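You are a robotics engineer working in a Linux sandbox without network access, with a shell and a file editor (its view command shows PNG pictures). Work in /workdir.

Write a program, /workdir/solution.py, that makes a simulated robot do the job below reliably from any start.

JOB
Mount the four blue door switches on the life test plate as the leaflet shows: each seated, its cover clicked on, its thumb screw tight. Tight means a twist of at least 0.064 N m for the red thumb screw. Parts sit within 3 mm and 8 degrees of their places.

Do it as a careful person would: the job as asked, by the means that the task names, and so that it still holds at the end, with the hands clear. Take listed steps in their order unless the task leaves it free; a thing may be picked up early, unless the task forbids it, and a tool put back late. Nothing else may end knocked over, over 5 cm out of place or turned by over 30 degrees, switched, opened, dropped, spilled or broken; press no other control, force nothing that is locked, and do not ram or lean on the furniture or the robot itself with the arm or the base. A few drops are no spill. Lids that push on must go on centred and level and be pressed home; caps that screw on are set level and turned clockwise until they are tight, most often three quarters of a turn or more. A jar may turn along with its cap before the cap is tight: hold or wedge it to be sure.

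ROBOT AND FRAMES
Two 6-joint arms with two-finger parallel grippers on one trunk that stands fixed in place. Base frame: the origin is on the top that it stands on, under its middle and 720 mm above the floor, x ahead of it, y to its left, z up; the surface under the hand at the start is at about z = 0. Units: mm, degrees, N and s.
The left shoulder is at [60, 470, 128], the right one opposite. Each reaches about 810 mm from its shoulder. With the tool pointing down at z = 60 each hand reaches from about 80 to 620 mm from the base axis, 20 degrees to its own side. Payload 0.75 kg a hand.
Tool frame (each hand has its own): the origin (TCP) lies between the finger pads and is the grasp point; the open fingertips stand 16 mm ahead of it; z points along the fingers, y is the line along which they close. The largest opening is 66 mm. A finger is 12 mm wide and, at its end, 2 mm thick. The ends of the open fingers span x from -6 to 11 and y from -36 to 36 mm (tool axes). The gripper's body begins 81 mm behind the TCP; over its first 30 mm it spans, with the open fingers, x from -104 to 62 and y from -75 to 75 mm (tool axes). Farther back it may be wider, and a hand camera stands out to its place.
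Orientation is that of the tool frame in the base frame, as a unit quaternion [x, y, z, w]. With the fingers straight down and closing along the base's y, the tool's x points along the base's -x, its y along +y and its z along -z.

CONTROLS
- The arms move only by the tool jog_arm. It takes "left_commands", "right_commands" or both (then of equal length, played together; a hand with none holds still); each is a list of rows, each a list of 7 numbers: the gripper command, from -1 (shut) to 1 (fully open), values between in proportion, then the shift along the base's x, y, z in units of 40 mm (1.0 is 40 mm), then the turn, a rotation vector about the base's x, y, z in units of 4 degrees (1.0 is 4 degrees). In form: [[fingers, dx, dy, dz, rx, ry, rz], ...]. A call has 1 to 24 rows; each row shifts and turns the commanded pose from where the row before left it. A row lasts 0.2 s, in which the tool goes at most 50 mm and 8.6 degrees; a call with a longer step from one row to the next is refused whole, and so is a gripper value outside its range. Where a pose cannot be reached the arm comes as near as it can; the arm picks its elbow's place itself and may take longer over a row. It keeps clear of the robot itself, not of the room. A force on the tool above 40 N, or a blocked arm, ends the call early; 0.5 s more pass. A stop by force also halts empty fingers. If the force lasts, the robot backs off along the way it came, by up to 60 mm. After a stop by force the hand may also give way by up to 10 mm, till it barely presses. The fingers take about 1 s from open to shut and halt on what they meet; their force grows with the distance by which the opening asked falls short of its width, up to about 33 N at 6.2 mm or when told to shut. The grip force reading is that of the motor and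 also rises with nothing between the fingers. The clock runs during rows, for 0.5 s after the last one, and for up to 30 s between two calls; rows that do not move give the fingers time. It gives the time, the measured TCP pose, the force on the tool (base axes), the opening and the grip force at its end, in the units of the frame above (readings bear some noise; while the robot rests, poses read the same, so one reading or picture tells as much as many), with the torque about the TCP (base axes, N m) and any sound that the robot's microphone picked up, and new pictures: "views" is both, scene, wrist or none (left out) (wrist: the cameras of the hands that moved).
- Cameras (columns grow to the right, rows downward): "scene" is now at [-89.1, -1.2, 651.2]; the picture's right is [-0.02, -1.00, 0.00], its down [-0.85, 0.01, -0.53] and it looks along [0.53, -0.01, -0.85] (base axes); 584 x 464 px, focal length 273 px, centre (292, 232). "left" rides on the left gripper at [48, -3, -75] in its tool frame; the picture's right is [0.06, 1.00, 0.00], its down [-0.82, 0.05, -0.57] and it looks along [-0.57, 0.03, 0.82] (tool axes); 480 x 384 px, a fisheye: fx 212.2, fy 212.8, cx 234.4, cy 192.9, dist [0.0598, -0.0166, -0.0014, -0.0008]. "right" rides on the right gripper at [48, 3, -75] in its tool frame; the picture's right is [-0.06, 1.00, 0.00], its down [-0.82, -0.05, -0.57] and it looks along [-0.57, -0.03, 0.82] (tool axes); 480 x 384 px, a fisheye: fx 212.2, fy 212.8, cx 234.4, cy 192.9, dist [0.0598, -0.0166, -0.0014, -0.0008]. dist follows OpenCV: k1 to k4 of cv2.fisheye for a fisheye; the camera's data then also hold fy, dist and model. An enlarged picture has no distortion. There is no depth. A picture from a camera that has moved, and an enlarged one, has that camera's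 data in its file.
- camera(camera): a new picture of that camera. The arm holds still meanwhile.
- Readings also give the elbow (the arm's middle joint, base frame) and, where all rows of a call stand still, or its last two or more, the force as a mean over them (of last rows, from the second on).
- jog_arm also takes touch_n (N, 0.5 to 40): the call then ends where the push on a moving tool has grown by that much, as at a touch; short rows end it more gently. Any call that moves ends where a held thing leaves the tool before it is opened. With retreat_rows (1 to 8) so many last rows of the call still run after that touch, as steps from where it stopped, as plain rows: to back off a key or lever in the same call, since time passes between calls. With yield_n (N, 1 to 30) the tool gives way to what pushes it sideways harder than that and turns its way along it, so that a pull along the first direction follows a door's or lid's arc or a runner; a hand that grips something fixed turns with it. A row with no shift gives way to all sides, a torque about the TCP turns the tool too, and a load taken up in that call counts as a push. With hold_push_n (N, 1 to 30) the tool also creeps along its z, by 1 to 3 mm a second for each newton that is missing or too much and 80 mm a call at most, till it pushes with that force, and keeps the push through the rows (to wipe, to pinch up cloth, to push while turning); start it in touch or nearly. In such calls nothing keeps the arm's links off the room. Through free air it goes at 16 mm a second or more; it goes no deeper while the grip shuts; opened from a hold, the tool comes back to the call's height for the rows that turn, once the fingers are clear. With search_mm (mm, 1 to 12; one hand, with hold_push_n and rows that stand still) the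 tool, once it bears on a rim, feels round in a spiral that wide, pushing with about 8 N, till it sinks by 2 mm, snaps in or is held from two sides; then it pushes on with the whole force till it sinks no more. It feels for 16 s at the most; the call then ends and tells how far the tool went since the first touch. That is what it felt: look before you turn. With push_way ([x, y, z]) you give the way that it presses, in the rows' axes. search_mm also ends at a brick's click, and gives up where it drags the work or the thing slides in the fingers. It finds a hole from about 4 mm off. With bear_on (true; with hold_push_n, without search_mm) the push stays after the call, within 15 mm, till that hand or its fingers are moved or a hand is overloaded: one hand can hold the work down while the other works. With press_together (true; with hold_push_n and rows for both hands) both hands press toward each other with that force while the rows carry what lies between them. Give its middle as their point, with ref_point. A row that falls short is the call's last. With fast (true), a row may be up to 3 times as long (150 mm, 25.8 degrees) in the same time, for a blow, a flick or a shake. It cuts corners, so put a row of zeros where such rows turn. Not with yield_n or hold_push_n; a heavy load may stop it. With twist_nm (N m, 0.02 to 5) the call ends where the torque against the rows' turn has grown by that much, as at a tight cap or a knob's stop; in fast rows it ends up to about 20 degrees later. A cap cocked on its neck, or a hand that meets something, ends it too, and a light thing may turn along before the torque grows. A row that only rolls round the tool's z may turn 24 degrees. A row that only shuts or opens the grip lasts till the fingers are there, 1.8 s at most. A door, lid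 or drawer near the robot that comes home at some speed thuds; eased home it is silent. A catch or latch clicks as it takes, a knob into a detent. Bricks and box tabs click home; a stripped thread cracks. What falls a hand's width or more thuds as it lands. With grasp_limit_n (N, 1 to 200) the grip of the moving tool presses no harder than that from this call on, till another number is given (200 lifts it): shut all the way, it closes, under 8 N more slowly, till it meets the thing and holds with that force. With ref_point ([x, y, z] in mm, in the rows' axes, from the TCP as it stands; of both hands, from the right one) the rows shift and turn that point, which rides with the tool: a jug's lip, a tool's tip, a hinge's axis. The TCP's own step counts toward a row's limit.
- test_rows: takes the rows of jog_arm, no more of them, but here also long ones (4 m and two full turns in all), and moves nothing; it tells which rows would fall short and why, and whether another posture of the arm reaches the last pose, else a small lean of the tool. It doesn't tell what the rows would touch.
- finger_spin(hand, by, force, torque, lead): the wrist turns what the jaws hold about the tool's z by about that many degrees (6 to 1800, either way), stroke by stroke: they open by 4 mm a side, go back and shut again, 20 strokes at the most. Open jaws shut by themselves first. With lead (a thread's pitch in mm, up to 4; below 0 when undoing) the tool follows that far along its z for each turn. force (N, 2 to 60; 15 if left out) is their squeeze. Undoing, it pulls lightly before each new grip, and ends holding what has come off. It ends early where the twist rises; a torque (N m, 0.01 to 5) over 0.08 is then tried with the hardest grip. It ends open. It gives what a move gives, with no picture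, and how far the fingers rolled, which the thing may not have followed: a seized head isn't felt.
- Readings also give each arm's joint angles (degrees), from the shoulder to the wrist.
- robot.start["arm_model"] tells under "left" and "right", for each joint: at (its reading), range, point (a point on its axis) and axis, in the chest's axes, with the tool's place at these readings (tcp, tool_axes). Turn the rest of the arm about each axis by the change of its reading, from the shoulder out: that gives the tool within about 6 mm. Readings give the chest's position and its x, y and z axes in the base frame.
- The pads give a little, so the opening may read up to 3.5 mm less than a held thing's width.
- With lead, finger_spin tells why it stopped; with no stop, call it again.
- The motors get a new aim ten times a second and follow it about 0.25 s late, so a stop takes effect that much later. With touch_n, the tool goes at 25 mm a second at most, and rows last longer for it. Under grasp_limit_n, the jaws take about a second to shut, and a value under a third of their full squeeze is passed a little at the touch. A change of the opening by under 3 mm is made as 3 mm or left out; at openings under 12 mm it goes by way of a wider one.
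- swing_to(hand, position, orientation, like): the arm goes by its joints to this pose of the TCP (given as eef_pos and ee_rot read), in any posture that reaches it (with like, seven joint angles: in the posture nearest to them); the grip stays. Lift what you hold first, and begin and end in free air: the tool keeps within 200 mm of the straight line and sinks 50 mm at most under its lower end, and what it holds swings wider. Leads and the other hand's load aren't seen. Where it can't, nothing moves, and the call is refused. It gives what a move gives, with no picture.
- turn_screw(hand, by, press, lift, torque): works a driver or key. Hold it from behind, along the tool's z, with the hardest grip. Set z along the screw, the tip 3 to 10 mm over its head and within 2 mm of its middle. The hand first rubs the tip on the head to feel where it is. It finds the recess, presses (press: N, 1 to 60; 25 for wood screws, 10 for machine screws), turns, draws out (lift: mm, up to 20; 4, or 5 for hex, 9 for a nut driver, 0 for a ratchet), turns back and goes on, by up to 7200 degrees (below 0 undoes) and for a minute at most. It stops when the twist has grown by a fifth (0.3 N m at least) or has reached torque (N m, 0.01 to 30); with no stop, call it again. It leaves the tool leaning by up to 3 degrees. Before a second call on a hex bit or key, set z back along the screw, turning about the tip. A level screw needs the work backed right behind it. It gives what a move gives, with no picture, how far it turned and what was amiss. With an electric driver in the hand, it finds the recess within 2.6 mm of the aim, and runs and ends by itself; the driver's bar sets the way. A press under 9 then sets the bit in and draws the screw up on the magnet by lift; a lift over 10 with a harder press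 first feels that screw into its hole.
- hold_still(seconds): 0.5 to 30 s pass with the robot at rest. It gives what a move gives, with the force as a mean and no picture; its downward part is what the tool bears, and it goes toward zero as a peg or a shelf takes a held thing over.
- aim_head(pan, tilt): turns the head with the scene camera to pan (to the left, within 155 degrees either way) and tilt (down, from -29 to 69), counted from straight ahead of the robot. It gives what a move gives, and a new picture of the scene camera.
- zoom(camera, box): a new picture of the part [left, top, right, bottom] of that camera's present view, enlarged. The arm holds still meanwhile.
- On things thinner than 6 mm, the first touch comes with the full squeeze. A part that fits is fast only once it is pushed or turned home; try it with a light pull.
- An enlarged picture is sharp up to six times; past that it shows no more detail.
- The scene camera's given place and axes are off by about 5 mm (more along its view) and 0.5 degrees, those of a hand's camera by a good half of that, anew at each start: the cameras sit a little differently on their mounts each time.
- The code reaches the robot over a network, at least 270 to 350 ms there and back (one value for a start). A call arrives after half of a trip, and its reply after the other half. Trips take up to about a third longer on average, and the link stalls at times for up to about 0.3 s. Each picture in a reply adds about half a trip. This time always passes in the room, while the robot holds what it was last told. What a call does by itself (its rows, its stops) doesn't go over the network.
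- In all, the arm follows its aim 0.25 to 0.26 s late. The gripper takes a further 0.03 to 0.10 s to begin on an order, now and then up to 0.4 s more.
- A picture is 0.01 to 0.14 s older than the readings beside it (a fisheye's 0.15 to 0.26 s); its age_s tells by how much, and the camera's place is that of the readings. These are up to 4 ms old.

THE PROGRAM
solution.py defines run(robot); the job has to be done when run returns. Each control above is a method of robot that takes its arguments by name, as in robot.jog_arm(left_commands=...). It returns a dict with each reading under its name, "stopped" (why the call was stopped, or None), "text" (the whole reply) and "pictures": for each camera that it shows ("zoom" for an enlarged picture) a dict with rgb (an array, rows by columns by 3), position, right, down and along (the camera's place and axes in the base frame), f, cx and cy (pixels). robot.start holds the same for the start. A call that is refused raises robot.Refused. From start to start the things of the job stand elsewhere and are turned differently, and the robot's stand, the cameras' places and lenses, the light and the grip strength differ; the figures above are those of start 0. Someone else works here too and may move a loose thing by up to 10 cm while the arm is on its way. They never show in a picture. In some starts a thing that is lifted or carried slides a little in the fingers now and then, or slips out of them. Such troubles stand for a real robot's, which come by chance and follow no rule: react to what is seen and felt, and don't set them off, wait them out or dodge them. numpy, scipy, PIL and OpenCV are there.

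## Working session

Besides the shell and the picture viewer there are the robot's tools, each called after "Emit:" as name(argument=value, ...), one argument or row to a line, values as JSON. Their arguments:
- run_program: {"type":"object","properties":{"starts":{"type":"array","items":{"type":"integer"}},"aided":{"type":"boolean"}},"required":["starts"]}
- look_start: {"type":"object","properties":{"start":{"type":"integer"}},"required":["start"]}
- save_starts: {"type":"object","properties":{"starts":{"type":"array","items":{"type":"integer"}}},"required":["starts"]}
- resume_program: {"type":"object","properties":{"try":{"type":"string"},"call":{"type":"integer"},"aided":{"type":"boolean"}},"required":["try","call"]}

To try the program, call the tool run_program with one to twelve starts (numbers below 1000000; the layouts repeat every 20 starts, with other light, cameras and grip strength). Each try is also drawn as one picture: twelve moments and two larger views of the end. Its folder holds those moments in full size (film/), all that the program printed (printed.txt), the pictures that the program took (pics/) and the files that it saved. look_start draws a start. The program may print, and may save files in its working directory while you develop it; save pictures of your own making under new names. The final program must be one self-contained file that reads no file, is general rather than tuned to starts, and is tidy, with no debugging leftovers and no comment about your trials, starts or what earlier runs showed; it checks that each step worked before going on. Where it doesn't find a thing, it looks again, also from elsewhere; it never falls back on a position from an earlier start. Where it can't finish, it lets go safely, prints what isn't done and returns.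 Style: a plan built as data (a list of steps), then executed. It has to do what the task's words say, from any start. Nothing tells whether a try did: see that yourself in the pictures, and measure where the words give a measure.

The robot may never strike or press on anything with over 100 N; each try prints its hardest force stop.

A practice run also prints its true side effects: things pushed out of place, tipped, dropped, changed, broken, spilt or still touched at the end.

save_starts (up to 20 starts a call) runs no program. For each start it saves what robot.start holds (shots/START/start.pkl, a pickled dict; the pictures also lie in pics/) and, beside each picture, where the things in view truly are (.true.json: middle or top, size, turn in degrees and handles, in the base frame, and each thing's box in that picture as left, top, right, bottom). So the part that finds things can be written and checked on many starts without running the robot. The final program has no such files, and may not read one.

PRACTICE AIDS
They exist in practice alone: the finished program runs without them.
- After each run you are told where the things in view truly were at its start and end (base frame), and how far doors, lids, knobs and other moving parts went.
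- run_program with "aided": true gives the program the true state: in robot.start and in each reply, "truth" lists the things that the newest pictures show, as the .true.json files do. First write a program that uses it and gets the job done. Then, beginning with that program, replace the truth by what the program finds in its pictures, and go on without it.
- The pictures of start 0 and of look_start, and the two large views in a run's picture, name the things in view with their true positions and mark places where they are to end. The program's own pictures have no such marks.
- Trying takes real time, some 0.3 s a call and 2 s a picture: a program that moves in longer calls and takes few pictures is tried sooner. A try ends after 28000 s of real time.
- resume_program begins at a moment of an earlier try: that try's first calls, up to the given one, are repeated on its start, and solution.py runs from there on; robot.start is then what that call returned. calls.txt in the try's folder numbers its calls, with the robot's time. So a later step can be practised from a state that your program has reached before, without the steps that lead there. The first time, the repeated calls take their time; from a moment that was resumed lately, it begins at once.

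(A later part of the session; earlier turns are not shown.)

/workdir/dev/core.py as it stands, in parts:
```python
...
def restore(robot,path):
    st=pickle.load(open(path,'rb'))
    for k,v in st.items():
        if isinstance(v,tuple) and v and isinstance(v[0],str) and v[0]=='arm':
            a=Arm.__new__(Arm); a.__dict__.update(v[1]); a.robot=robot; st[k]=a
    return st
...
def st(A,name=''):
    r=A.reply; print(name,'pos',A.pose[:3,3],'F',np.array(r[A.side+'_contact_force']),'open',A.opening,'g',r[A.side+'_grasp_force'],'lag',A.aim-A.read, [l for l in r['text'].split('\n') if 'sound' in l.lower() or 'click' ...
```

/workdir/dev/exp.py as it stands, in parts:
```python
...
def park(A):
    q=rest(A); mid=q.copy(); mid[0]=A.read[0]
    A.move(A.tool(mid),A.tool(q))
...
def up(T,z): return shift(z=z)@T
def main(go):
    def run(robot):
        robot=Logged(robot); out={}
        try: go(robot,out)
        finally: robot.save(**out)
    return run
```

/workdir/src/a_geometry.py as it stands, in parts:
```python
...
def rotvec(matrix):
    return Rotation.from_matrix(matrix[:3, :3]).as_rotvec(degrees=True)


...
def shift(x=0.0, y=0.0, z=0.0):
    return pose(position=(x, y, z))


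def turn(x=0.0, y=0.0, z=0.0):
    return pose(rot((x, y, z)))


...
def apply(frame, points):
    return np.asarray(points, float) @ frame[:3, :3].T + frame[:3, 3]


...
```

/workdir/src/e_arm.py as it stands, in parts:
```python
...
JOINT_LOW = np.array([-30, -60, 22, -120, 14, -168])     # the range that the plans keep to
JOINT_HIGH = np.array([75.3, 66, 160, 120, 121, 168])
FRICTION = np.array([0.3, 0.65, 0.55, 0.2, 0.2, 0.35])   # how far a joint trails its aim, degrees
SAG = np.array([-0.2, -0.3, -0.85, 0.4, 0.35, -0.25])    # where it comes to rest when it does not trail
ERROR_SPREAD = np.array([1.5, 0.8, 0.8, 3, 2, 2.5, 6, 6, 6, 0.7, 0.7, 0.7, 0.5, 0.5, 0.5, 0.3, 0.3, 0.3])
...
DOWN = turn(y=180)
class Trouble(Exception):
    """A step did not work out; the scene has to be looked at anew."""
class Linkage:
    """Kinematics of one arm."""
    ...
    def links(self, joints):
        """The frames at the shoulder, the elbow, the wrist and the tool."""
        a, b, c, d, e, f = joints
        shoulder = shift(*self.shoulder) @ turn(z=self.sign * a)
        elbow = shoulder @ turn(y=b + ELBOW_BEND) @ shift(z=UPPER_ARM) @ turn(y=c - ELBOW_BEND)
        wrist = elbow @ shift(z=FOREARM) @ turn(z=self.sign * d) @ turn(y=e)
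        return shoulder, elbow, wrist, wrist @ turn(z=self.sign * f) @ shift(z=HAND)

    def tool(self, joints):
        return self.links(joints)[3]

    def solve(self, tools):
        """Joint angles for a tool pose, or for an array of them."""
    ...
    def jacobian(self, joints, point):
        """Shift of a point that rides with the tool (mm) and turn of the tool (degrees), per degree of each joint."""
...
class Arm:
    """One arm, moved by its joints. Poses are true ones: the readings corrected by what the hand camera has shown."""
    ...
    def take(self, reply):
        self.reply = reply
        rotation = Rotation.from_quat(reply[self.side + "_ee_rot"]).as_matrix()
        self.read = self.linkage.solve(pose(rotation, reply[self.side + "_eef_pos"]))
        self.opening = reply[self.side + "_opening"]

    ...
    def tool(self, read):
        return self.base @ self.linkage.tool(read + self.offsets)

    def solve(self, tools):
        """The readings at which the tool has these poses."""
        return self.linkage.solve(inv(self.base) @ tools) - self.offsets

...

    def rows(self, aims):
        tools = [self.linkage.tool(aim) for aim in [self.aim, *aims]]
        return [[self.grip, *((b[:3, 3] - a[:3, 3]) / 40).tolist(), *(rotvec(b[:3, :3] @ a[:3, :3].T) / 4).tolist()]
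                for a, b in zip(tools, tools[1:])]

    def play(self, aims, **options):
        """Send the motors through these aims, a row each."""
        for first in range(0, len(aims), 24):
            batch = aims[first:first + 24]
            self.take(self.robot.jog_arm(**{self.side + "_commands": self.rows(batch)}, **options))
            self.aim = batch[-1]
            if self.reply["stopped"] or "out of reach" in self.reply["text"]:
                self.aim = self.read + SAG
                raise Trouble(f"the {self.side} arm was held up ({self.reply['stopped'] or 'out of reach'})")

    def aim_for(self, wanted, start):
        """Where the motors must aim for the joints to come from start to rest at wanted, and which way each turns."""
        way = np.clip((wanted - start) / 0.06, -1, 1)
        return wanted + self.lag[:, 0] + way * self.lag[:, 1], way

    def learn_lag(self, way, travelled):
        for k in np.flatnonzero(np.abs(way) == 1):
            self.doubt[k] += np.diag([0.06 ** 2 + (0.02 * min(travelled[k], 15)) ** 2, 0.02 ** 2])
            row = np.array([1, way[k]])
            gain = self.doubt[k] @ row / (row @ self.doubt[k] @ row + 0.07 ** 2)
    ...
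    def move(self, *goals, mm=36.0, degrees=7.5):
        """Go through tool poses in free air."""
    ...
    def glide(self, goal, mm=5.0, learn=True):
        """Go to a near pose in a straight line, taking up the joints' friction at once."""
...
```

```bash
cd /workdir; python3 - <<'EOF'
import pickle,numpy as np,glob
np.set_printoptions(precision=2,suppress=True,linewidth=200)
D=pickle.load(open(sorted(glob.glob('runs/017*/log.pkl'))[0],'rb'))['D']
p=D[0]
for d in D:
    print(d[0],d[3]-p[3],d[4]-p[4]); p=d
EOF
```

```text
zero [0. 0. 0. 0. 0. 0.] [0. 0. 0.]
zero [ 0.   -0.01 -0.03  0.06 -0.06 -0.13] [ 0.  -0.4  0.2]
zero [ 0.01  0.03 -0.06  0.    0.03  0.01] [ 0.  -0.2  0.1]
zero [-0.    0.02 -0.05  0.    0.03 -0.  ] [ 0.1 -0.1  0.1]
zero [ 0.01  0.03 -0.05  0.    0.02  0.01] [ 0.  -0.2  0. ]
zero [-0.03  0.   -0.01 -0.    0.   -0.03] [0.2 0.1 0. ]
tiny [-0.    0.02 -0.05  0.    0.03 -0.  ] [ 0.1 -0.1  0.1]
tiny [ 0.01  0.03 -0.05  0.    0.02  0.01] [ 0.  -0.2  0. ]
tiny [ 0.05 -0.03  0.04 -0.1  -0.07  0.07] [ 0.  -0.1  0. ]
tiny [ 0.01  0.01 -0.04  0.    0.03  0.01] [ 0.  -0.1  0.1]
tiny [ 0.01  0.02 -0.02  0.    0.01  0.01] [ 0.  -0.1  0. ]
tiny [ 0.01  0.02 -0.02  0.    0.01  0.01] [ 0.  -0.1  0. ]
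tiny [0. 0. 0. 0. 0. 0.] [0. 0. 0.]
tiny [ 0.01  0.02 -0.02  0.    0.01  0.01] [ 0.  -0.1  0. ]
rot [ 0.   -0.   -0.01  0.    0.02 -0.  ] [0.  0.  0.1]
rot [-0.01  0.04 -0.05  0.03  0.17 -0.02] [-0.2  0.3  0. ]
rot [ 0.01 -0.02 -0.01  0.    0.03  0.01] [-0.1  0.   0.2]
rot [-0.03 -0.03  0.02  0.06 -0.09 -0.04] [ 0.1 -0.2  0.1]
rot [0. 0. 0. 0. 0. 0.] [0. 0. 0.]
rot [-0.    0.02 -0.05  0.    0.03 -0.  ] [ 0.1 -0.1  0.1]
pre [-0.08  0.05 -0.05 -0.1  -0.48  0.18] [ 1.8 -1.1 -0.2]
pre [-0.65  0.01  0.5   0.05 -0.61 -0.76] [ 3.9  2.8 -2.6]
pre [-0.54 -0.01  0.55 -0.08 -0.45 -0.51] [ 3.1  3.3 -2.7]
half [-0.08  0.04  0.14  0.09 -0.12 -0.21] [ 0.1  0.4 -1. ]
half [-0.01 -0.02  0.07 -0.   -0.05 -0.01] [ 0.   0.2 -0.2]
half [-0.03  0.03  0.16 -0.   -0.18 -0.02] [ 0.1  0.2 -1. ]
half [-0.14 -0.05  0.05 -0.   -0.01 -0.14] [0.8 0.8 0.1]
half [-0.11  0.    0.13 -0.03 -0.3  -0.1 ] [ 1.   0.2 -0.7]
half [ 0.03  0.06 -0.   -0.07  0.04  0.05] [-0.1  0.1 -0.4]
half [-0.11  0.01  0.32  0.03 -0.17  0.  ] [ 0.1  1.2 -1.7]
half [-0.18  0.01  0.05  0.09  0.01 -0.08] [ 0.7  0.8 -0.3]
half [-0.12  0.01 -0.   -0.03 -0.17 -0.11] [ 1.2  0.1 -0.1]
half [-0.01 -0.03  0.06 -0.   -0.03 -0.01] [ 0.   0.2 -0.1]
half [-0.15 -0.01  0.02 -0.   -0.01 -0.15] [0.9 0.7 0. ]
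half [-0.05  0.01  0.19 -0.   -0.21 -0.05] [ 0.2  0.4 -1.1]
half [-0.15  0.    0.11 -0.   -0.12 -0.15] [ 0.9  0.8 -0.6]
half [-0.03 -0.01  0.11 -0.   -0.1  -0.03] [ 0.1  0.3 -0.5]
half [-0.15  0.    0.05 -0.   -0.06 -0.15] [ 0.9  0.7 -0.3]
half [-0.05  0.02  0.11 -0.   -0.13 -0.16] [ 0.3  0.3 -0.7]
halftail [-0.01  0.    0.12 -0.07 -0.03  0.  ] [ 0.   0.6 -0.6]
halftail [-0.19 -0.01  0.11  0.06 -0.2  -0.21] [ 1.1  0.6 -0.5]
halftail [-0.06  0.05  0.06  0.03  0.04 -0.06] [ 0.   0.6 -0.7]
halftail [-0.04  0.01  0.21 -0.   -0.21 -0.04] [ 0.1  0.4 -1.1]
halftail [-0.15 -0.05  0.08 -0.03 -0.19 -0.14] [1.2 0.5 0. ]
halftail [-0.03  0.09 -0.08  0.03  0.15 -0.03] [ 0.   0.2 -0.3]
halftail [-0.08 -0.04  0.12 -0.1  -0.15 -0.05] [ 0.7  0.6 -0.3]
halftail [-0.13 -0.02  0.07 -0.   -0.05 -0.12] [ 0.7  0.7 -0.2]
slow [-0.36  0.    0.39  0.06 -0.49 -0.25] [ 1.9  1.7 -2. ]
slow [-0.14  0.03  0.27 -0.   -0.31 -0.14] [ 0.7  0.9 -1.6]
slow [-0.44  0.02  0.28  0.08 -0.25 -0.46] [ 2.1  2.3 -1.6]
slow [-0.35 -0.01  0.23 -0.01 -0.23 -0.45] [ 1.9  1.9 -1.1]
slow [-0.13  0.02  0.22 -0.1  -0.32 -0.09] [ 1.   0.8 -1.3]
slow [-0.38 -0.04  0.17  0.06 -0.24 -0.4 ] [ 2.1  1.7 -0.6]
slow [-0.27  0.05  0.21 -0.03 -0.42 -0.25] [ 1.9  1.  -1.4]
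slow [-0.4   0.01  0.49 -0.01 -0.51 -0.38] [ 1.9  2.5 -2.5]
fast [-0.34  0.04  0.38  0.01 -0.27 -0.33] [ 1.3  2.4 -2.2]
fast [-0.32  0.03  0.24 -0.03 -0.43 -0.31] [ 2.1  1.4 -1.4]
fast [-0.45 -0.02  0.21 -0.01 -0.2  -0.44] [ 2.4  2.5 -0.9]
fast [-0.44 -0.02  0.39  0.07 -0.47 -0.45] [ 2.1  2.3 -1.8]
fast [-0.2   0.04  0.3  -0.02 -0.51 -0.19] [ 1.3  0.9 -1.8]
fast [-0.41  0.19  0.2   0.01 -0.23 -0.29] [ 2.1  2.3 -2.4]
fast [-0.31  0.01  0.42 -0.01 -0.43 -0.41] [ 1.3  2.1 -2.1]
fast [-0.41  0.06  0.28 -0.01 -0.34 -0.4 ] [ 2.1  2.3 -1.8]
```

```bash
cd /workdir; cat runs/015_start0/pics/$(ls runs/015_start0/pics | grep zoom.json | head -1); python3 - <<'EOF'
import pickle,numpy as np,glob
np.set_printoptions(precision=2,suppress=True,linewidth=200)
G=pickle.load(open(sorted(glob.glob('runs/016*/log.pkl'))[0],'rb'))
D=G['D']; log=[l for l in G['log'] if l['call']=='jog_arm'][-len(D):]
for (t,a,r),l in list(zip(D,log))[8:40]:
    j=np.array(l['r']['left_joint angles'])[[0,1,3,4,5,6]]
    print(t,'lag',a-r,'lagj',a-j,'row',np.array(l['kw']['left_commands'][0][1:])*[40,40,40,4,4,4],l['r']['left_eef_pos'],l['r']['left_ee_rot'])
EOF
```

```text
{"position": [305.5, 346.7, 152.9], "right": [0.3588, 0.9334, 0.003], "down": [0.7724, -0.2988, 0.5603], "along": [0.5239, -0.1988, -0.8282], "f": 805.1, "cx": 228.2, "cy": 536.3, "age_s": 0.163}1 lag [-0.02  0.08 -0.51  0.57  0.23 -0.1 ] lagj [-0.06 -0.   -0.38  0.6   0.3  -0.06] row [-0.82  0.05 -0.75  0.12  0.14  0.01] [295.8, 100.5, 124.9] [0.01, 1.0, 0.023, -0.008]
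1 lag [ 0.    0.15 -0.49  0.66  0.49 -0.09] lagj [-0.    0.06 -0.42  0.56  0.46  0.  ] row [-0.82  0.06 -0.75  0.12  0.14  0.01] [295.9, 100.0, 124.7] [0.01, 1.0, 0.022, -0.007]
2 lag [-0.09  0.07 -0.61  0.58  0.45 -0.18] lagj [-0.08 -0.02 -0.5   0.48  0.38 -0.08] row [ 1.1  -0.08  1.   -0.16 -0.19 -0.02] [295.8, 100.0, 124.5] [0.01, 1.0, 0.022, -0.007]
2 lag [-0.15 -0.05 -0.64  0.47  0.19 -0.24] lagj [-0.16 -0.1  -0.58  0.4   0.2  -0.16] row [ 1.1  -0.07  1.   -0.16 -0.19 -0.02] [295.6, 100.3, 124.5] [0.01, 1.0, 0.023, -0.008]
2 lag [-0.24 -0.07 -0.8   0.59  0.26 -0.25] lagj [-0.24 -0.18 -0.66  0.52  0.22 -0.24] row [ 1.1  -0.07  1.01 -0.16 -0.19 -0.02] [296.2, 100.5, 124.5] [0.011, 1.0, 0.023, -0.006]
2 lag [-0.34 -0.18 -0.85  0.51  0.59 -0.47] lagj [-0.32 -0.26 -0.74  0.44  0.44 -0.32] row [ 1.1  -0.06  1.01 -0.16 -0.19 -0.02] [296.9, 99.1, 124.4] [0.01, 1.0, 0.02, -0.004]
2 lag [-0.42 -0.25 -0.92  0.43  0.49 -0.55] lagj [-0.4  -0.34 -0.72  0.36  0.36 -0.4 ] row [ 1.1  -0.06  1.01 -0.16 -0.19 -0.02] [296.9, 99.1, 124.5] [0.01, 1.0, 0.02, -0.004]
2 lag [-0.5  -0.38 -0.92  0.35  0.38 -0.63] lagj [-0.48 -0.42 -0.8   0.28  0.38 -0.48] row [ 1.09 -0.05  1.02 -0.16 -0.19 -0.02] [297.1, 98.9, 124.5] [0.01, 1.0, 0.02, -0.004]
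2 lag [-0.56 -0.42 -1.01  0.57  0.46 -0.64] lagj [-0.56 -0.5  -0.88  0.5   0.4  -0.56] row [ 1.09 -0.05  1.02 -0.16 -0.19 -0.02] [298.3, 99.1, 124.8] [0.011, 1.0, 0.02, -0.001]
2 lag [-0.59 -0.51 -1.03  0.49  0.33 -0.78] lagj [-0.54 -0.58 -0.96  0.42  0.32 -0.64] row [ 1.09 -0.05  1.03 -0.16 -0.19 -0.02] [298.7, 99.2, 125.0] [0.01, 1.0, 0.02, -0.001]
2 lag [-0.59 -0.51 -1.23  0.42  0.7  -0.67] lagj [-0.62 -0.66 -1.04  0.44  0.54 -0.72] row [ 1.09 -0.04  1.03 -0.16 -0.19 -0.02] [299.8, 98.7, 125.0] [0.011, 1.0, 0.017, 0.001]
2 lag [-0.5  -0.64 -1.22  0.35  0.58 -0.58] lagj [-0.5  -0.74 -1.12  0.36  0.46 -0.6 ] row [ 1.09 -0.04  1.03 -0.16 -0.2  -0.02] [301.1, 99.2, 125.1] [0.011, 1.0, 0.017, 0.001]
2 lag [-0.56 -0.68 -1.23  0.4   0.62 -0.78] lagj [-0.48 -0.82 -1.1   0.28  0.58 -0.58] row [ 1.09 -0.03  1.04 -0.16 -0.2  -0.02] [302.0, 98.9, 125.7] [0.01, 1.0, 0.016, 0.003]
2 lag [-0.5  -0.72 -1.3   0.32  0.49 -0.73] lagj [-0.46 -0.9  -1.18  0.2   0.4  -0.66] row [ 1.09 -0.03  1.04 -0.16 -0.2  -0.02] [302.8, 99.6, 126.1] [0.01, 1.0, 0.016, 0.003]
2 lag [-0.4  -0.84 -1.22  0.24  0.29 -0.62] lagj [-0.34 -0.88 -1.16  0.22  0.32 -0.54] row [ 1.09 -0.02  1.04 -0.16 -0.2  -0.02] [304.2, 100.1, 126.6] [0.01, 1.0, 0.016, 0.003]
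2 lag [-0.48 -0.98 -1.19  0.62  0.32 -0.45] lagj [-0.42 -0.96 -1.14  0.64  0.34 -0.42] row [ 1.09 -0.02  1.05 -0.16 -0.2  -0.02] [306.0, 100.2, 126.7] [0.013, 1.0, 0.017, 0.007]
2 lag [-0.54 -0.88 -1.32  0.64  0.59 -0.54] lagj [-0.5  -0.94 -1.22  0.56  0.56 -0.4 ] row [ 1.09 -0.02  1.05 -0.16 -0.2  -0.02] [306.9, 99.6, 127.8] [0.013, 1.0, 0.014, 0.01]
2 lag [-0.55 -0.89 -1.34  0.5   0.48 -0.53] lagj [-0.48 -1.02 -1.2   0.48  0.38 -0.48] row [ 1.08 -0.01  1.06 -0.15 -0.2  -0.02] [307.3, 99.7, 128.7] [0.013, 1.0, 0.013, 0.01]
2 lag [-0.37 -0.86 -1.34  0.42  0.63 -0.36] lagj [-0.36 -1.   -1.18  0.4   0.5  -0.26] row [ 1.08 -0.01  1.06 -0.15 -0.2  -0.02] [309.6, 99.8, 129.9] [0.013, 1.0, 0.01, 0.012]
2 lag [-0.42 -0.98 -1.05  0.34  0.22 -0.39] lagj [-0.44 -1.08 -0.96  0.32  0.22 -0.34] row [ 1.08 -0.    1.06 -0.15 -0.2  -0.02] [310.1, 99.5, 131.5] [0.013, 1.0, 0.01, 0.012]
2 lag [-0.54 -0.83 -1.24  0.52  0.88 -0.46] lagj [-0.52 -0.96 -1.04  0.44  0.64 -0.42] row [ 1.08  0.    1.07 -0.15 -0.2  -0.02] [311.7, 98.1, 132.8] [0.014, 1.0, 0.005, 0.018]
2 lag [-0.54 -0.9  -1.29  0.44  0.76 -0.46] lagj [-0.5  -1.04 -1.02  0.36  0.56 -0.4 ] row [ 1.08  0.01  1.07 -0.15 -0.2  -0.02] [312.2, 98.4, 133.0] [0.014, 1.0, 0.005, 0.018]
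2 lag [-0.55 -0.95 -1.24  0.42  0.43 -0.48] lagj [-0.48 -1.02 -1.1   0.28  0.38 -0.38] row [ 1.08  0.01  1.07 -0.15 -0.2  -0.02] [312.7, 99.1, 133.9] [0.014, 1.0, 0.006, 0.018]
2 lag [-0.5  -0.99 -1.25  0.63  0.43 -0.37] lagj [-0.56 -1.1  -1.08  0.6   0.4  -0.46] row [ 1.08  0.02  1.08 -0.15 -0.2  -0.02] [314.7, 99.7, 134.7] [0.015, 1.0, 0.006, 0.021]
3 lag [-0.4  -0.73 -1.19  0.64  0.86 -0.26] lagj [-0.38 -0.82 -1.    0.68  0.68 -0.28] row [-1.08 -0.02 -1.08  0.15  0.2   0.02] [315.2, 98.7, 136.0] [0.015, 1.0, 0.002, 0.023]
3 lag [-0.29 -0.65 -1.05  0.72  0.48 -0.14] lagj [-0.3  -0.74 -0.92  0.76  0.46 -0.2 ] row [-1.08 -0.01 -1.07  0.15  0.2   0.02] [314.7, 100.0, 136.2] [0.015, 1.0, 0.005, 0.021]
3 lag [-0.22 -0.56 -0.98  0.84  0.71 -0.08] lagj [-0.22 -0.66 -0.84  0.84  0.64 -0.12] row [-1.08 -0.01 -1.07  0.15  0.2   0.02] [315.0, 99.6, 136.3] [0.015, 1.0, 0.004, 0.022]
3 lag [-0.14 -0.44 -0.93  0.56  0.68 -0.04] lagj [-0.14 -0.58 -0.76  0.62  0.52 -0.04] row [-1.08 -0.   -1.07  0.15  0.2   0.02] [313.7, 99.4, 136.4] [0.014, 1.0, 0.003, 0.019]
3 lag [-0.07 -0.29 -0.95  0.67  0.96  0.02] lagj [-0.06 -0.5  -0.68  0.7   0.8   0.04] row [-1.08  0.   -1.06  0.15  0.2   0.02] [313.8, 99.2, 136.4] [0.014, 1.0, 0.002, 0.02]
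3 lag [ 0.01 -0.35 -0.64  0.75  0.53  0.1 ] lagj [ 0.02 -0.42 -0.6   0.68  0.58  0.12] row [-1.08  0.01 -1.06  0.15  0.2   0.02] [313.4, 99.8, 136.5] [0.014, 1.0, 0.005, 0.018]
3 lag [ 0.07 -0.27 -0.56  0.83  0.61  0.17] lagj [ 0.1  -0.34 -0.52  0.76  0.66  0.2 ] row [-1.08  0.01 -1.06  0.15  0.2   0.02] [313.3, 99.7, 136.5] [0.014, 1.0, 0.005, 0.018]
3 lag [ 0.06 -0.11 -0.74  0.75  0.89  0.18] lagj [-0.02 -0.26 -0.54  0.74  0.84  0.18] row [-1.09  0.02 -1.05  0.16  0.2   0.02] [312.0, 99.4, 135.8] [0.014, 1.0, 0.004, 0.017]
```

```bash
cd /workdir; cat > solution.py <<'EOF'
import sys; sys.path.insert(0,'/workdir/dev')
from exp import *
def go(robot,out):
    s=restore(robot,'/workdir/runs/014_start0/cal.pkl'); L,R,F=s['L'],s['R'],s['F']
    A=L; D=out['D']=[]
    A.move(shift(300,100,130)@DOWN)
    def step(row,n=1,calls=1):
        P=A.linkage.tool(A.read)
        for c in range(calls):
            r=robot.jog_arm(left_commands=[[1,*[v/40 for v in row[:3]],*[v/4 for v in row[3:]]]]*n); A.take(r)
        Q=A.linkage.tool(A.read); print(row,'asked',np.array(row)*n*calls,'got',Q[:3,3]-P[:3,3],rotvec(Q@inv(P)))
    step([5,5,5,0,0,2],3)
    step([.04,.14,.26,0,0,.04],24,3)
    step([.04,.14,.26,0,0,.014],24,3)
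    step([.014,.06,.36,0,0,.14],24,3)
    step([.04,.14,.26,0,0,.04],1,24)
    r=robot.swing_to(hand='left',position=[300,100,130],orientation=[0,1,0,0]); A.take(r); print(r['text']); A.aim=A.linkage.solve(shift(300,100,130)@DOWN); st(A)
    for d in (1,-1,1,-1):
        A.play([A.aim+d*np.ones(6),A.aim+2*d*np.ones(6)]); st(A)
    r=robot.swing_to(hand='left',position=A.reply['left_eef_pos'],orientation=A.reply['left_ee_rot']); A.aim=A.read; A.take(r); print(r['clock']); st(A)
    for d in (1,-1,1,-1):
        A.play([A.aim+d*np.ones(6),A.aim+2*d*np.ones(6)]); st(A)
    print(A.reply['clock'])
run=main(go)
EOF
```

```text
(no output)
```

Emit:
resume_program(
  try="014_start0",
  call=41,
)

```text
start 0: the program ran to its end; ended at 182 s after 45 calls; force stops 0; side effects: none; picture: runs/018_start0/film.png
truly, at the start (base frame, mm): blue door switch middle [144.0, 188.0, 8.0], turned -172.0 degrees; blue door switch middle [338.0, 334.0, 14.0], turned 157.0 degrees; blue door switch middle [440.0, 180.0, 8.0], turned -134.0 degrees; blue door switch middle [181.0, 288.0, 8.0], turned 122.0 degrees; grey switch cover middle [349.0, -103.0, 8.0], turned -22.0 degrees; red thumb screw middle [464.0, -62.0, 10.0], turned 23.0 degrees; grey switch cover middle [199.0, -109.0, 8.0], turned 41.0 degrees; red thumb screw middle [313.0, -226.0, 10.0], turned -30.0 degrees; grey switch cover middle [422.0, -143.0, 8.0], turned -11.0 degrees; red thumb screw middle [141.0, 76.0, 10.0], turned -107.0 degrees; grey switch cover middle [276.0, -162.0, 8.0], turned -32.0 degrees; red thumb screw middle [209.0, 10.0, 10.0], turned 51.0 degrees; black rubber boot middle [388.0, -570.0, 11.0], turned -90.0 degrees; leaflet middle [587.0, -470.0, 133.0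], turned -90.0 degrees; coil spring middle [373.0, -319.0, 23.0], turned -90.0 degrees; brown switch housing middle [290.0, -568.0, 18.0], turned -78.0 degrees
truly, at the end (base frame, mm): blue door switch middle [144.0, 188.0, 8.0], turned -172.0 degrees; blue door switch middle [338.0, 334.0, 14.0], turned 157.0 degrees; blue door switch middle [440.0, 180.0, 8.0], turned -134.0 degrees; blue door switch middle [181.0, 288.0, 8.0], turned 122.0 degrees; grey switch cover middle [349.0, -103.0, 8.0], turned -22.0 degrees; red thumb screw middle [464.0, -62.0, 10.0], turned 23.0 degrees; grey switch cover middle [199.0, -109.0, 8.0], turned 41.0 degrees; red thumb screw middle [313.0, -226.0, 10.0], turned -30.0 degrees; grey switch cover middle [422.0, -143.0, 8.0], turned -11.0 degrees; red thumb screw middle [141.0, 76.0, 10.0], turned -107.0 degrees; grey switch cover middle [276.0, -162.0, 8.0], turned -32.0 degrees; red thumb screw middle [209.0, 10.0, 10.0], turned 51.0 degrees; screw holder middle [418.0, 50.0, 8.0], turned -90.0 degrees; switch plunger middle [147.0, 188.0, 32.0], slid to 0.0 (shut 0.0, open 8.0); switch carrier middle [343.0, 250.0, 8.0], turned -90.0 degrees; switch plunger middle [442.0, 181.0, 32.0], slid to 0.0 (shut 0.0, open 8.0)
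truly, parts that move: switch plunger slides from 0 (shut) to 8 (open) mm: 0 at the start, 0 to 0 on the way, 0 at the end
[5, 5, 5, 0, 0, 2] asked [15 15 15  0  0  6] got [12.9 10.7  7.3] [1.04 0.58 5.28]
[0.04, 0.14, 0.26, 0, 0, 0.04] asked [ 2.88 10.08 18.72  0.    0.    2.88] got [ 0.9  6.5 21.4] [0.13 0.04 2.75]
[0.04, 0.14, 0.26, 0, 0, 0.014] asked [ 2.88 10.08 18.72  0.    0.    1.01] got [ 0.4  6.6 22.9] [-0.2  -0.27  1.15]
[0.014, 0.06, 0.36, 0, 0, 0.14] asked [ 1.01  4.32 25.92  0.    0.   10.08] got [ 1.1  6.3 28.2] [ 0.2  -0.35  9.79]
[0.04, 0.14, 0.26, 0, 0, 0.04] asked [0.96 3.36 6.24 0.   0.   0.96] got [ 0.8  2.8 10.9] [-0.08 -0.16  1.28]
clock: 170.2
left_eef_pos: [301.4, 101.9, 127.4]
left_ee_rot: [-0.008, 1.0, 0.005, -0.002]
left_contact_force: [1.2, -0.5, 0.8]
left_moment: [0.03, -0.02, -0.03]
left_opening: 66.0
left_grasp_force: 0.2
left_joint angles: [56.8, 18.2, 0.0, 84.8, -0.1, 77.6, 57.6]
left_elbow: [142.2, 344.1, 394.2]
right_eef_pos: [248.2, -474.1, 227.0]
right_ee_rot: [-0.022, 0.999, -0.027, 0.021]
right_contact_force: [0.3, -0.9, -0.2]
right_moment: [-0.01, 0.01, 0.06]
right_opening: 66.0
right_grasp_force: 0.0
right_joint angles: [2.0, -34.3, 0.0, 121.1, -3.0, 90.9, -0.8]
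right_elbow: [-60.1, -473.9, 409.2]
chest position: [-0.0, -0.0, 127.9]
chest axes: [[1.0, 0.0, 0.0], [0.0, 1.0, 0.0], [0.0, 0.0, 1.0]]
head pan, tilt: [-0.1, 62.1]
 pos [304.03  98.2  127.74] F [ 1.2 -0.5  0.8] open 66.0 g 0.2 lag [ 0.23 -0.36  0.03  0.12 -0.28 -0.71] 
 pos [276.25 100.27 102.34] F [0.7 0.  0.5] open 66.0 g 0.1 lag [ 0.05 -0.31 -0.19  0.48  0.26 -0.04] 
 pos [298.46 100.03 112.  ] F [-0.4  0.  -1.4] open 66.0 g 0.1 lag [-0.09 -1.75 -0.96 -0.2  -0.14 -0.04] 
 pos [277.78  99.88 102.14] F [ 0.2 -0.7  0.4] open 66.0 g 0.1 lag [ 0.3  -0.54  0.13  0.26  0.15  0.37] 
 pos [297.24  98.51 112.11] F [-0.2  0.  -2.1] open 66.0 g 0.1 lag [-0.48 -1.81 -0.86  0.14 -0.1  -0.51] 
176.8
 pos [297.32  98.92 109.49] F [ 0.8 -1.4  1. ] open 66.0 g 0.0 lag [ 0.07 -0.29 -0.08 -0.07  0.05  0.09] 
 pos [270.85 102.72  85.17] F [ 0.2 -0.7  0.9] open 66.0 g 0.0 lag [ 0.16 -0.48  0.11  0.19  0.18  0.29] 
 pos [290.62 101.24  94.02] F [-0.7  0.5 -1.8] open 66.0 g 0.0 lag [-0.47 -1.85 -0.84 -0.12 -0.21 -0.56] 
 pos [270.53 103.32  84.87] F [ 0.7  0.2 -0.1] open 66.0 g 0.1 lag [ 0.05 -0.37 -0.13  0.43  0.33  0.12] 
 pos [292.23 102.15  93.41] F [-1.3 -0.1 -1.8] open 66.0 g 0.1 lag [-0.2  -1.94 -0.81 -0.18 -0.2  -0.15] 
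181.9
```

```bash
cd /workdir; python3 - <<'EOF'
p='src/e_arm.py'; s=open(p).read()
a=s.index('    def rows(self, aims):'); b=s.index('    def aim_for(')
s=s[:a]+'''    def rows(self, aims):
        tools = [self.linkage.tool(aim) for aim in [self.aim, *aims]]
        shifts = np.diff(np.round([tool[:3, 3] for tool in tools], 1), axis=0)    # the robot rounds shifts to 0.1 mm
        return [[self.grip, *(step / 40).tolist(), *(rotvec(b[:3, :3] @ a[:3, :3].T) / 4).tolist()]
                for step, a, b in zip(shifts, tools, tools[1:])]

    def play(self, aims, **options):
        """Send the motors through these aims, a row each."""
        for first in range(0, len(aims), 24):
            batch = aims[first:first + 24]
            self.take(self.robot.jog_arm(**{self.side + "_commands": self.rows(batch)}, **options))
            self.aim = batch[-1]
            if self.reply["stopped"] or "out of reach" in self.reply["text"]:
                self.aim = self.read + SAG
                raise Trouble(f"the {self.side} arm was held up ({self.reply['stopped'] or 'out of reach'})")

    def anchor(self):
        """Give the motors a known aim that keeps the arm where it is."""
        self.aim = self.read + self.lag[:, 0]
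        tool = self.linkage.tool(self.aim)
        self.take(self.robot.swing_to(hand=self.side, position=tool[:3, 3].round(1).tolist(),
                                      orientation=Rotation.from_matrix(tool[:3, :3]).as_quat().tolist()))

'''+s[b:]
s=s.replace("SAG = np.array([-0.2, -0.3, -0.85, 0.4, 0.35, -0.25])","SAG = np.array([0, -0.8, -0.45, 0, 0, 0])")
open(p,'w').write(s)
EOF
cat > solution.py <<'EOF'
import sys; sys.path.insert(0,'/workdir/dev')
from exp import *
def go(robot,out):
    L,R=Arm(robot,'left'),Arm(robot,'right'); D=out['D']=[]; rng=np.random.default_rng(int(robot.start['left_eef_pos'][0]*10)%1000)
    for A in (L,R): A.anchor(); park(A)
    for A in (L,R):
        sg=A.linkage.sign; n=0
        def rec(tag,b): D.append((A.side,tag,b.copy(),A.aim.copy(),A.read.copy(),np.array(A.reply[A.side+'_joint angles'])[[0,1,3,4,5,6]],np.array(A.reply[A.side+'_contact_force'])))
        while n<12:
            r=rng.uniform(190,560); h=np.radians(rng.uniform(25,72))
            T=shift(60+r*np.cos(h),-sg*(470-r*np.sin(h)),rng.uniform(125,140))@turn(z=rng.uniform(-180,180))@DOWN@turn(y=rng.uniform(-35,35))@turn(x=rng.uniform(-10,10))
            q=A.solve(np.array([T,up(T,-35)]))
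            if (q<JOINT_LOW+3).any() or (q>JOINT_HIGH-3).any() or T[0,3]>400 or apply(T,[-104,0,-100])[0]>470 or np.hypot(*T[:2,3])<220: continue
            n+=1; b=A.read; A.move(T); rec('move',b)
            for z in (-12,-24,-32,-16):
                b=A.read; G=shift(*rng.normal(0,1.5,2),z)@T; A.glide(G); rec('glide',b)
        park(A)
run=main(go)
EOF
```

```text
(no output)
```

Emit:
run_program(
  starts=[0,7,21],
)

```text
start 0: the program ran to its end; ended at 290 s after 132 calls; force stops 0; side effects: none; picture: runs/019_start0/film.png
truly, at the start (base frame, mm): blue door switch middle [144.0, 188.0, 8.0], turned -172.0 degrees; blue door switch middle [338.0, 334.0, 14.0], turned 157.0 degrees; blue door switch middle [440.0, 180.0, 8.0], turned -134.0 degrees; blue door switch middle [181.0, 288.0, 8.0], turned 122.0 degrees; grey switch cover middle [349.0, -103.0, 8.0], turned -22.0 degrees; red thumb screw middle [464.0, -62.0, 10.0], turned 23.0 degrees; grey switch cover middle [199.0, -109.0, 8.0], turned 41.0 degrees; red thumb screw middle [313.0, -226.0, 10.0], turned -30.0 degrees; grey switch cover middle [422.0, -143.0, 8.0], turned -11.0 degrees; red thumb screw middle [141.0, 76.0, 10.0], turned -107.0 degrees; grey switch cover middle [276.0, -162.0, 8.0], turned -32.0 degrees; red thumb screw middle [209.0, 10.0, 10.0], turned 51.0 degrees; black rubber boot middle [388.0, -570.0, 11.0], turned -90.0 degrees; leaflet middle [587.0, -470.0, 133.0], turned -90.0 degrees; coil spring middle [373.0, -319.0, 23.0], turned -90.0 degrees; brown switch housing middle [290.0, -568.0, 18.0], turned -78.0 degrees
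truly, at the end (base frame, mm): blue door switch middle [144.0, 188.0, 8.0], turned -172.0 degrees; blue door switch middle [338.0, 334.0, 14.0], turned 157.0 degrees; blue door switch middle [440.0, 180.0, 8.0], turned -134.0 degrees; blue door switch middle [181.0, 288.0, 8.0], turned 122.0 degrees; grey switch cover middle [349.0, -103.0, 8.0], turned -22.0 degrees; red thumb screw middle [464.0, -62.0, 10.0], turned 23.0 degrees; grey switch cover middle [199.0, -109.0, 8.0], turned 41.0 degrees; red thumb screw middle [313.0, -226.0, 10.0], turned -30.0 degrees; grey switch cover middle [422.0, -143.0, 8.0], turned -11.0 degrees; red thumb screw middle [141.0, 76.0, 10.0], turned -107.0 degrees; grey switch cover middle [276.0, -162.0, 8.0], turned -32.0 degrees; red thumb screw middle [209.0, 10.0, 10.0], turned 51.0 degrees; brown switch housing middle [290.0, -568.0, 18.0], turned -78.0 degrees; steel switch plate middle [314.0, -305.0, 21.0], turned -180.0 degrees; switch plunger middle [182.0, 286.0, 32.0], slid to 0.0 (shut 0.0, open 8.0); black rubber boot middle [388.0, -570.0, 11.0], turned -90.0 degrees
truly, parts that move: switch plunger slides from 0 (shut) to 8 (open) mm: 0 at the start, 0 to 0 on the way, 0 at the end; boot tip slides from 0 (shut) to 4 (open) mm: 0 at the start, 0 to 0 on the way, 0 at the end

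start 7: the program ran to its end; ended at 270 s after 130 calls; force stops 0; side effects: none; picture: runs/019_start7/film.png
truly, at the start (base frame, mm): blue door switch middle [169.0, 131.0, 8.0], turned 72.0 degrees; blue door switch middle [110.0, 106.0, 14.0], turned 76.0 degrees; blue door switch middle [359.0, 252.0, 11.0], turned -169.0 degrees; blue door switch middle [155.0, 255.0, 8.0], turned -45.0 degrees; grey switch cover middle [342.0, -129.0, 8.0], turned -175.0 degrees; red thumb screw middle [345.0, 14.0, 10.0], turned -111.0 degrees; grey switch cover middle [451.0, -169.0, 8.0], turned 52.0 degrees; red thumb screw middle [256.0, 192.0, 13.0], turned -163.0 degrees; grey switch cover middle [236.0, 41.0, 8.0], turned 89.0 degrees; red thumb screw middle [431.0, -74.0, 10.0], turned -32.0 degrees; grey switch cover middle [263.0, -61.0, 8.0], turned -124.0 degrees; red thumb screw middle [361.0, -28.0, 10.0], turned 163.0 degrees; boot tip middle [271.0, -49.0, 18.0], slid to 0.0 (shut 0.0, open 4.0); boot tip middle [356.0, -128.0, 18.0], slid to 0.0 (shut 0.0, open 4.0); switch plunger middle [366.0, 253.0, 34.0], slid to 0.0 (shut 0.0, open 8.0); boot tip middle [235.0, 27.0, 18.0], slid to 0.0 (shut 0.0, open 4.0)
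truly, at the end (base frame, mm): blue door switch middle [169.0, 131.0, 8.0], turned 72.0 degrees; blue door switch middle [110.0, 106.0, 14.0], turned 76.0 degrees; blue door switch middle [359.0, 252.0, 11.0], turned -169.0 degrees; blue door switch middle [155.0, 255.0, 8.0], turned -45.0 degrees; grey switch cover middle [342.0, -129.0, 8.0], turned -175.0 degrees; red thumb screw middle [345.0, 14.0, 10.0], turned -111.0 degrees; grey switch cover middle [451.0, -169.0, 8.0], turned 52.0 degrees; red thumb screw middle [256.0, 192.0, 13.0], turned -163.0 degrees; grey switch cover middle [236.0, 41.0, 8.0], turned 89.0 degrees; red thumb screw middle [431.0, -74.0, 10.0], turned -32.0 degrees; grey switch cover middle [263.0, -61.0, 8.0], turned -124.0 degrees; red thumb screw middle [361.0, -28.0, 10.0], turned 163.0 degrees; brown switch housing middle [290.0, -468.0, 18.0], turned -78.0 degrees; black rubber boot middle [388.0, -470.0, 11.0], turned -90.0 degrees; switch carrier middle [343.0, 350.0, 8.0], turned -90.0 degrees; switch plunger middle [153.0, 257.0, 32.0], slid to 0.0 (shut 0.0, open 8.0)
truly, parts that move: boot tip slides from 0 (shut) to 4 (open) mm: 0 at the start, 0 to 0 on the way, 0 at the end; switch plunger slides from 0 (shut) to 8 (open) mm: 0 at the start, 0 to 0 on the way, 0 at the end

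start 21: the program ran to its end; ended at 289 s after 131 calls; force stops 0; side effects: none; picture: runs/019_start21/film.png
truly, at the start (base frame, mm): blue door switch middle [357.0, -12.0, 20.0], turned -142.0 degrees; blue door switch middle [444.0, 254.0, 14.0], turned -103.0 degrees; blue door switch middle [382.0, 310.0, 8.0], turned 101.0 degrees; blue door switch middle [205.0, 62.0, 8.0], turned -87.0 degrees; grey switch cover middle [367.0, 60.0, 8.0], turned -89.0 degrees; red thumb screw middle [292.0, -173.0, 10.0], turned 103.0 degrees; grey switch cover middle [214.0, -87.0, 8.0], turned -60.0 degrees; red thumb screw middle [249.0, 99.0, 10.0], turned -106.0 degrees; grey switch cover middle [369.0, 136.0, 8.0], turned -101.0 degrees; red thumb screw middle [324.0, -113.0, 10.0], turned -128.0 degrees; grey switch cover middle [345.0, -228.0, 8.0], turned 99.0 degrees; red thumb screw middle [423.0, -179.0, 10.0], turned 84.0 degrees; boot tip middle [367.0, 74.0, 18.0], slid to 0.0 (shut 0.0, open 4.0); boot tip middle [372.0, 150.0, 18.0], slid to 0.0 (shut 0.0, open 4.0); switch plunger middle [373.0, -2.0, 35.0], slid to 0.0 (shut 0.0, open 8.0); screw holder middle [418.0, 50.0, 8.0], turned -90.0 degrees
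truly, at the end (base frame, mm): blue door switch middle [357.0, -12.0, 20.0], turned -142.0 degrees; blue door switch middle [444.0, 254.0, 14.0], turned -103.0 degrees; blue door switch middle [382.0, 310.0, 8.0], turned 101.0 degrees; blue door switch middle [205.0, 62.0, 8.0], turned -87.0 degrees; grey switch cover middle [367.0, 60.0, 8.0], turned -89.0 degrees; red thumb screw middle [292.0, -173.0, 10.0], turned 103.0 degrees; grey switch cover middle [214.0, -87.0, 8.0], turned -60.0 degrees; red thumb screw middle [249.0, 99.0, 10.0], turned -106.0 degrees; grey switch cover middle [369.0, 136.0, 8.0], turned -101.0 degrees; red thumb screw middle [324.0, -113.0, 10.0], turned -128.0 degrees; grey switch cover middle [345.0, -228.0, 8.0], turned 99.0 degrees; red thumb screw middle [423.0, -179.0, 10.0], turned 84.0 degrees; brown switch housing middle [290.0, -568.0, 18.0], turned -78.0 degrees; black rubber boot middle [388.0, -570.0, 11.0], turned -90.0 degrees; steel switch plate middle [314.0, -305.0, 21.0], turned -180.0 degrees; red tape gun middle [161.0, 662.0, 29.0], turned 6.0 degrees
truly, parts that move: boot tip slides from 0 (shut) to 4 (open) mm: 0 at the start, 0 to 0 on the way, 0 at the end; switch plunger slides from 0 (shut) to 8 (open) mm: 0 at the start, 0 to 0 on the way, 0 at the end
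```

```bash
cd /workdir; cat > dev/lag1.py <<'EOF'
import sys,glob; sys.path.insert(0,'/workdir/dev')
from core import *
def grav(L,q):
    s,e,w,t=L.links(q); pts=[(0.6,(s[:3,3]+e[:3,3])/2,2),(0.7,(e[:3,3]+w[:3,3])/2,4),(0.65,apply(t,[-12,0,-115]),6)]
    tau=np.zeros(6)
    for m,p,n in pts: tau[:n]+=(-9.81*m*L.jacobian(q,p)[2]*57.3/1000)[:n]
    return tau
for p in sorted(glob.glob('runs/019*/log.pkl')):
    D=pickle.load(open(p,'rb'))['D']
    for side in ('left','right'):
        L=Linkage(side); d=[x for x in D if x[0]==side]
        b,a,r,j=(np.array([x[k] for x in d]) for k in (2,3,4,5)); tau=np.array([grav(L,q) for q in r]); big=np.array([x[1]=='move' for x in d])
        print(p,side,'read-j',(r-j).mean(0),(r-j).std(0))
        for k in range(6):
            m=np.abs(r-b)[:,k]>.15; w=np.sign(r-b)[m,k]; y=(a-j)[m,k]
            X=np.c_[np.ones(m.sum()),tau[m,k],w,w*np.abs(tau[m,k]),w*big[m]]
            c=np.linalg.solve(X.T@X+1e-2*np.eye(5),X.T@y); X2=X[:,[0,2]]; c2=np.linalg.lstsq(X2,y,rcond=None)[0]
            print('  ',k,m.sum(),'tau %.2f..%.2f'%(tau[:,k].min(),tau[:,k].max()),c,'res %.3f'%(y-X@c).std(),'simple',c2,'%.3f'%(y-X2@c2).std())
EOF
python3 dev/lag1.py
```

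```text
runs/019_start0/log.pkl left read-j [-0.   -0.08  0.1  -0.   -0.01  0.05] [0.04 0.05 0.05 0.08 0.07 0.08]
   0 42 tau 0.00..0.00 [-0.02  0.    0.31  0.   -0.01] res 0.129 simple [-0.02  0.31] 0.130
   1 55 tau 1.51..6.17 [-0.08 -0.19  0.15  0.09  0.04] res 0.143 simple [-0.73  0.4 ] 0.283
   2 59 tau 2.37..3.00 [-0.27 -0.06  0.55 -0.02  0.14] res 0.200 simple [-0.46  0.53] 0.207
   3 47 tau -0.16..0.35 [ 0.08 -0.93  0.12  0.21  0.12] res 0.160 simple [0.01 0.23] 0.226
   4 60 tau -0.19..0.26 [-0.06 -0.79  0.09  0.12  0.02] res 0.203 simple [-0.07  0.11] 0.221
   5 52 tau -0.01..0.01 [-0.01  0.03  0.26  0.29  0.1 ] res 0.249 simple [-0.01  0.28] 0.253
runs/019_start0/log.pkl right read-j [-0.01 -0.09  0.11  0.02 -0.03  0.04] [0.04 0.06 0.06 0.07 0.07 0.08]
   0 46 tau 0.00..0.00 [-0.06  0.    0.24  0.    0.07] res 0.146 simple [-0.05  0.26] 0.150
   1 54 tau 0.86..6.96 [-0.16 -0.17  0.18  0.08  0.06] res 0.158 simple [-0.78  0.49] 0.332
   2 60 tau 2.33..3.08 [ 0.78 -0.47 -0.12  0.22  0.1 ] res 0.237 simple [-0.51  0.52] 0.254
   3 41 tau -0.25..0.20 [ 0.03 -0.7   0.06  0.44  0.04] res 0.178 simple [0.02 0.15] 0.205
   4 60 tau -0.30..0.23 [-0.01 -0.67  0.23 -0.5  -0.07] res 0.192 simple [0.01 0.17] 0.224
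   5 55 tau -0.01..0.01 [ 0.08 -0.3   0.26 -0.62  0.28] res 0.247 simple [0.07 0.32] 0.272
runs/019_start21/log.pkl left read-j [ 0.   -0.08  0.1  -0.01 -0.01  0.05] [0.05 0.05 0.06 0.07 0.08 0.08]
   0 41 tau 0.00..0.00 [0.02 0.   0.29 0.   0.03] res 0.148 simple [0.02 0.29] 0.148
   1 54 tau 2.85..6.58 [-0.1  -0.2   0.1   0.11  0.07] res 0.106 simple [-0.89  0.55] 0.198
   2 58 tau 2.27..2.93 [ 0.55 -0.37  0.67 -0.08  0.1 ] res 0.156 simple [-0.44  0.49] 0.171
   3 42 tau -0.29..0.07 [-0.04 -0.93  0.12  0.01  0.01] res 0.139 simple [0.02 0.14] 0.175
   4 60 tau -0.36..0.10 [-0.   -0.36  0.06  0.35  0.13] res 0.176 simple [0.04 0.12] 0.191
   5 54 tau -0.01..0.01 [ 0.06 -1.51  0.18  0.21  0.25] res 0.205 simple [0.07 0.23] 0.233
runs/019_start21/log.pkl right read-j [-0.01 -0.07  0.1   0.01 -0.01  0.03] [0.04 0.05 0.05 0.07 0.07 0.08]
   0 38 tau 0.00..0.00 [-0.02  0.    0.36  0.   -0.14] res 0.100 simple [-0.01  0.31] 0.120
   1 59 tau 1.38..6.12 [-0.17 -0.17  0.13  0.09  0.09] res 0.117 simple [-0.77  0.44] 0.248
   2 59 tau 2.42..2.93 [ 0.71 -0.42  0.5  -0.03  0.08] res 0.163 simple [-0.43  0.45] 0.175
   3 45 tau -0.24..0.33 [-0.03 -1.28  0.09  0.14 -0.01] res 0.153 simple [0.03 0.16] 0.251
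   4 60 tau -0.17..0.08 [-0.02 -0.65  0.1   0.08  0.01] res 0.180 simple [-0.    0.11] 0.188
   5 58 tau -0.01..0.01 [ 0.05  1.89  0.29 -0.21  0.14] res 0.215 simple [0.06 0.32] 0.226
runs/019_start7/log.pkl left read-j [ 0.01 -0.08  0.1  -0.01 -0.05  0.05] [0.04 0.05 0.06 0.07 0.08 0.09]
   0 49 tau 0.00..0.00 [0.02 0.   0.24 0.   0.05] res 0.139 simple [0.02 0.25] 0.140
   1 57 tau 1.55..6.51 [-0.27 -0.16  0.14  0.09  0.15] res 0.137 simple [-0.77  0.44] 0.244
   2 59 tau 2.29..3.02 [ 0.05 -0.17  0.1   0.15  0.15] res 0.195 simple [-0.44  0.55] 0.205
   3 43 tau -0.28..0.17 [-0.17 -1.58  0.07  0.05  0.09] res 0.238 simple [-0.11  0.19] 0.300
   4 60 tau -0.29..0.36 [-0.01 -0.6   0.18 -0.32  0.06] res 0.180 simple [0.   0.17] 0.210
   5 54 tau -0.01..0.01 [ 0.18 -2.15  0.29  0.06  0.25] res 0.278 simple [0.18 0.34] 0.300
runs/019_start7/log.pkl right read-j [ 0.01 -0.07  0.09  0.   -0.01  0.05] [0.05 0.06 0.05 0.08 0.07 0.08]
   0 48 tau 0.00..0.00 [-0.    0.    0.32  0.   -0.04] res 0.154 simple [-0.    0.31] 0.155
   1 58 tau 0.89..6.24 [-0.14 -0.18  0.17  0.1  -0.04] res 0.154 simple [-0.67  0.46] 0.359
   2 59 tau 2.28..2.96 [-0.07 -0.14  0.47  0.02 -0.  ] res 0.130 simple [-0.45  0.52] 0.132
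   3 52 tau -0.33..0.24 [-0.02 -0.84  0.11  0.33  0.04] res 0.164 simple [0.01 0.23] 0.225
   4 60 tau -0.28..0.12 [-0.06 -0.62  0.19 -0.19  0.02] res 0.160 simple [-0.02  0.19] 0.181
   5 54 tau -0.01..0.01 [ 0.14 -1.28  0.22 -0.43  0.1 ] res 0.247 simple [0.13 0.23] 0.252
```

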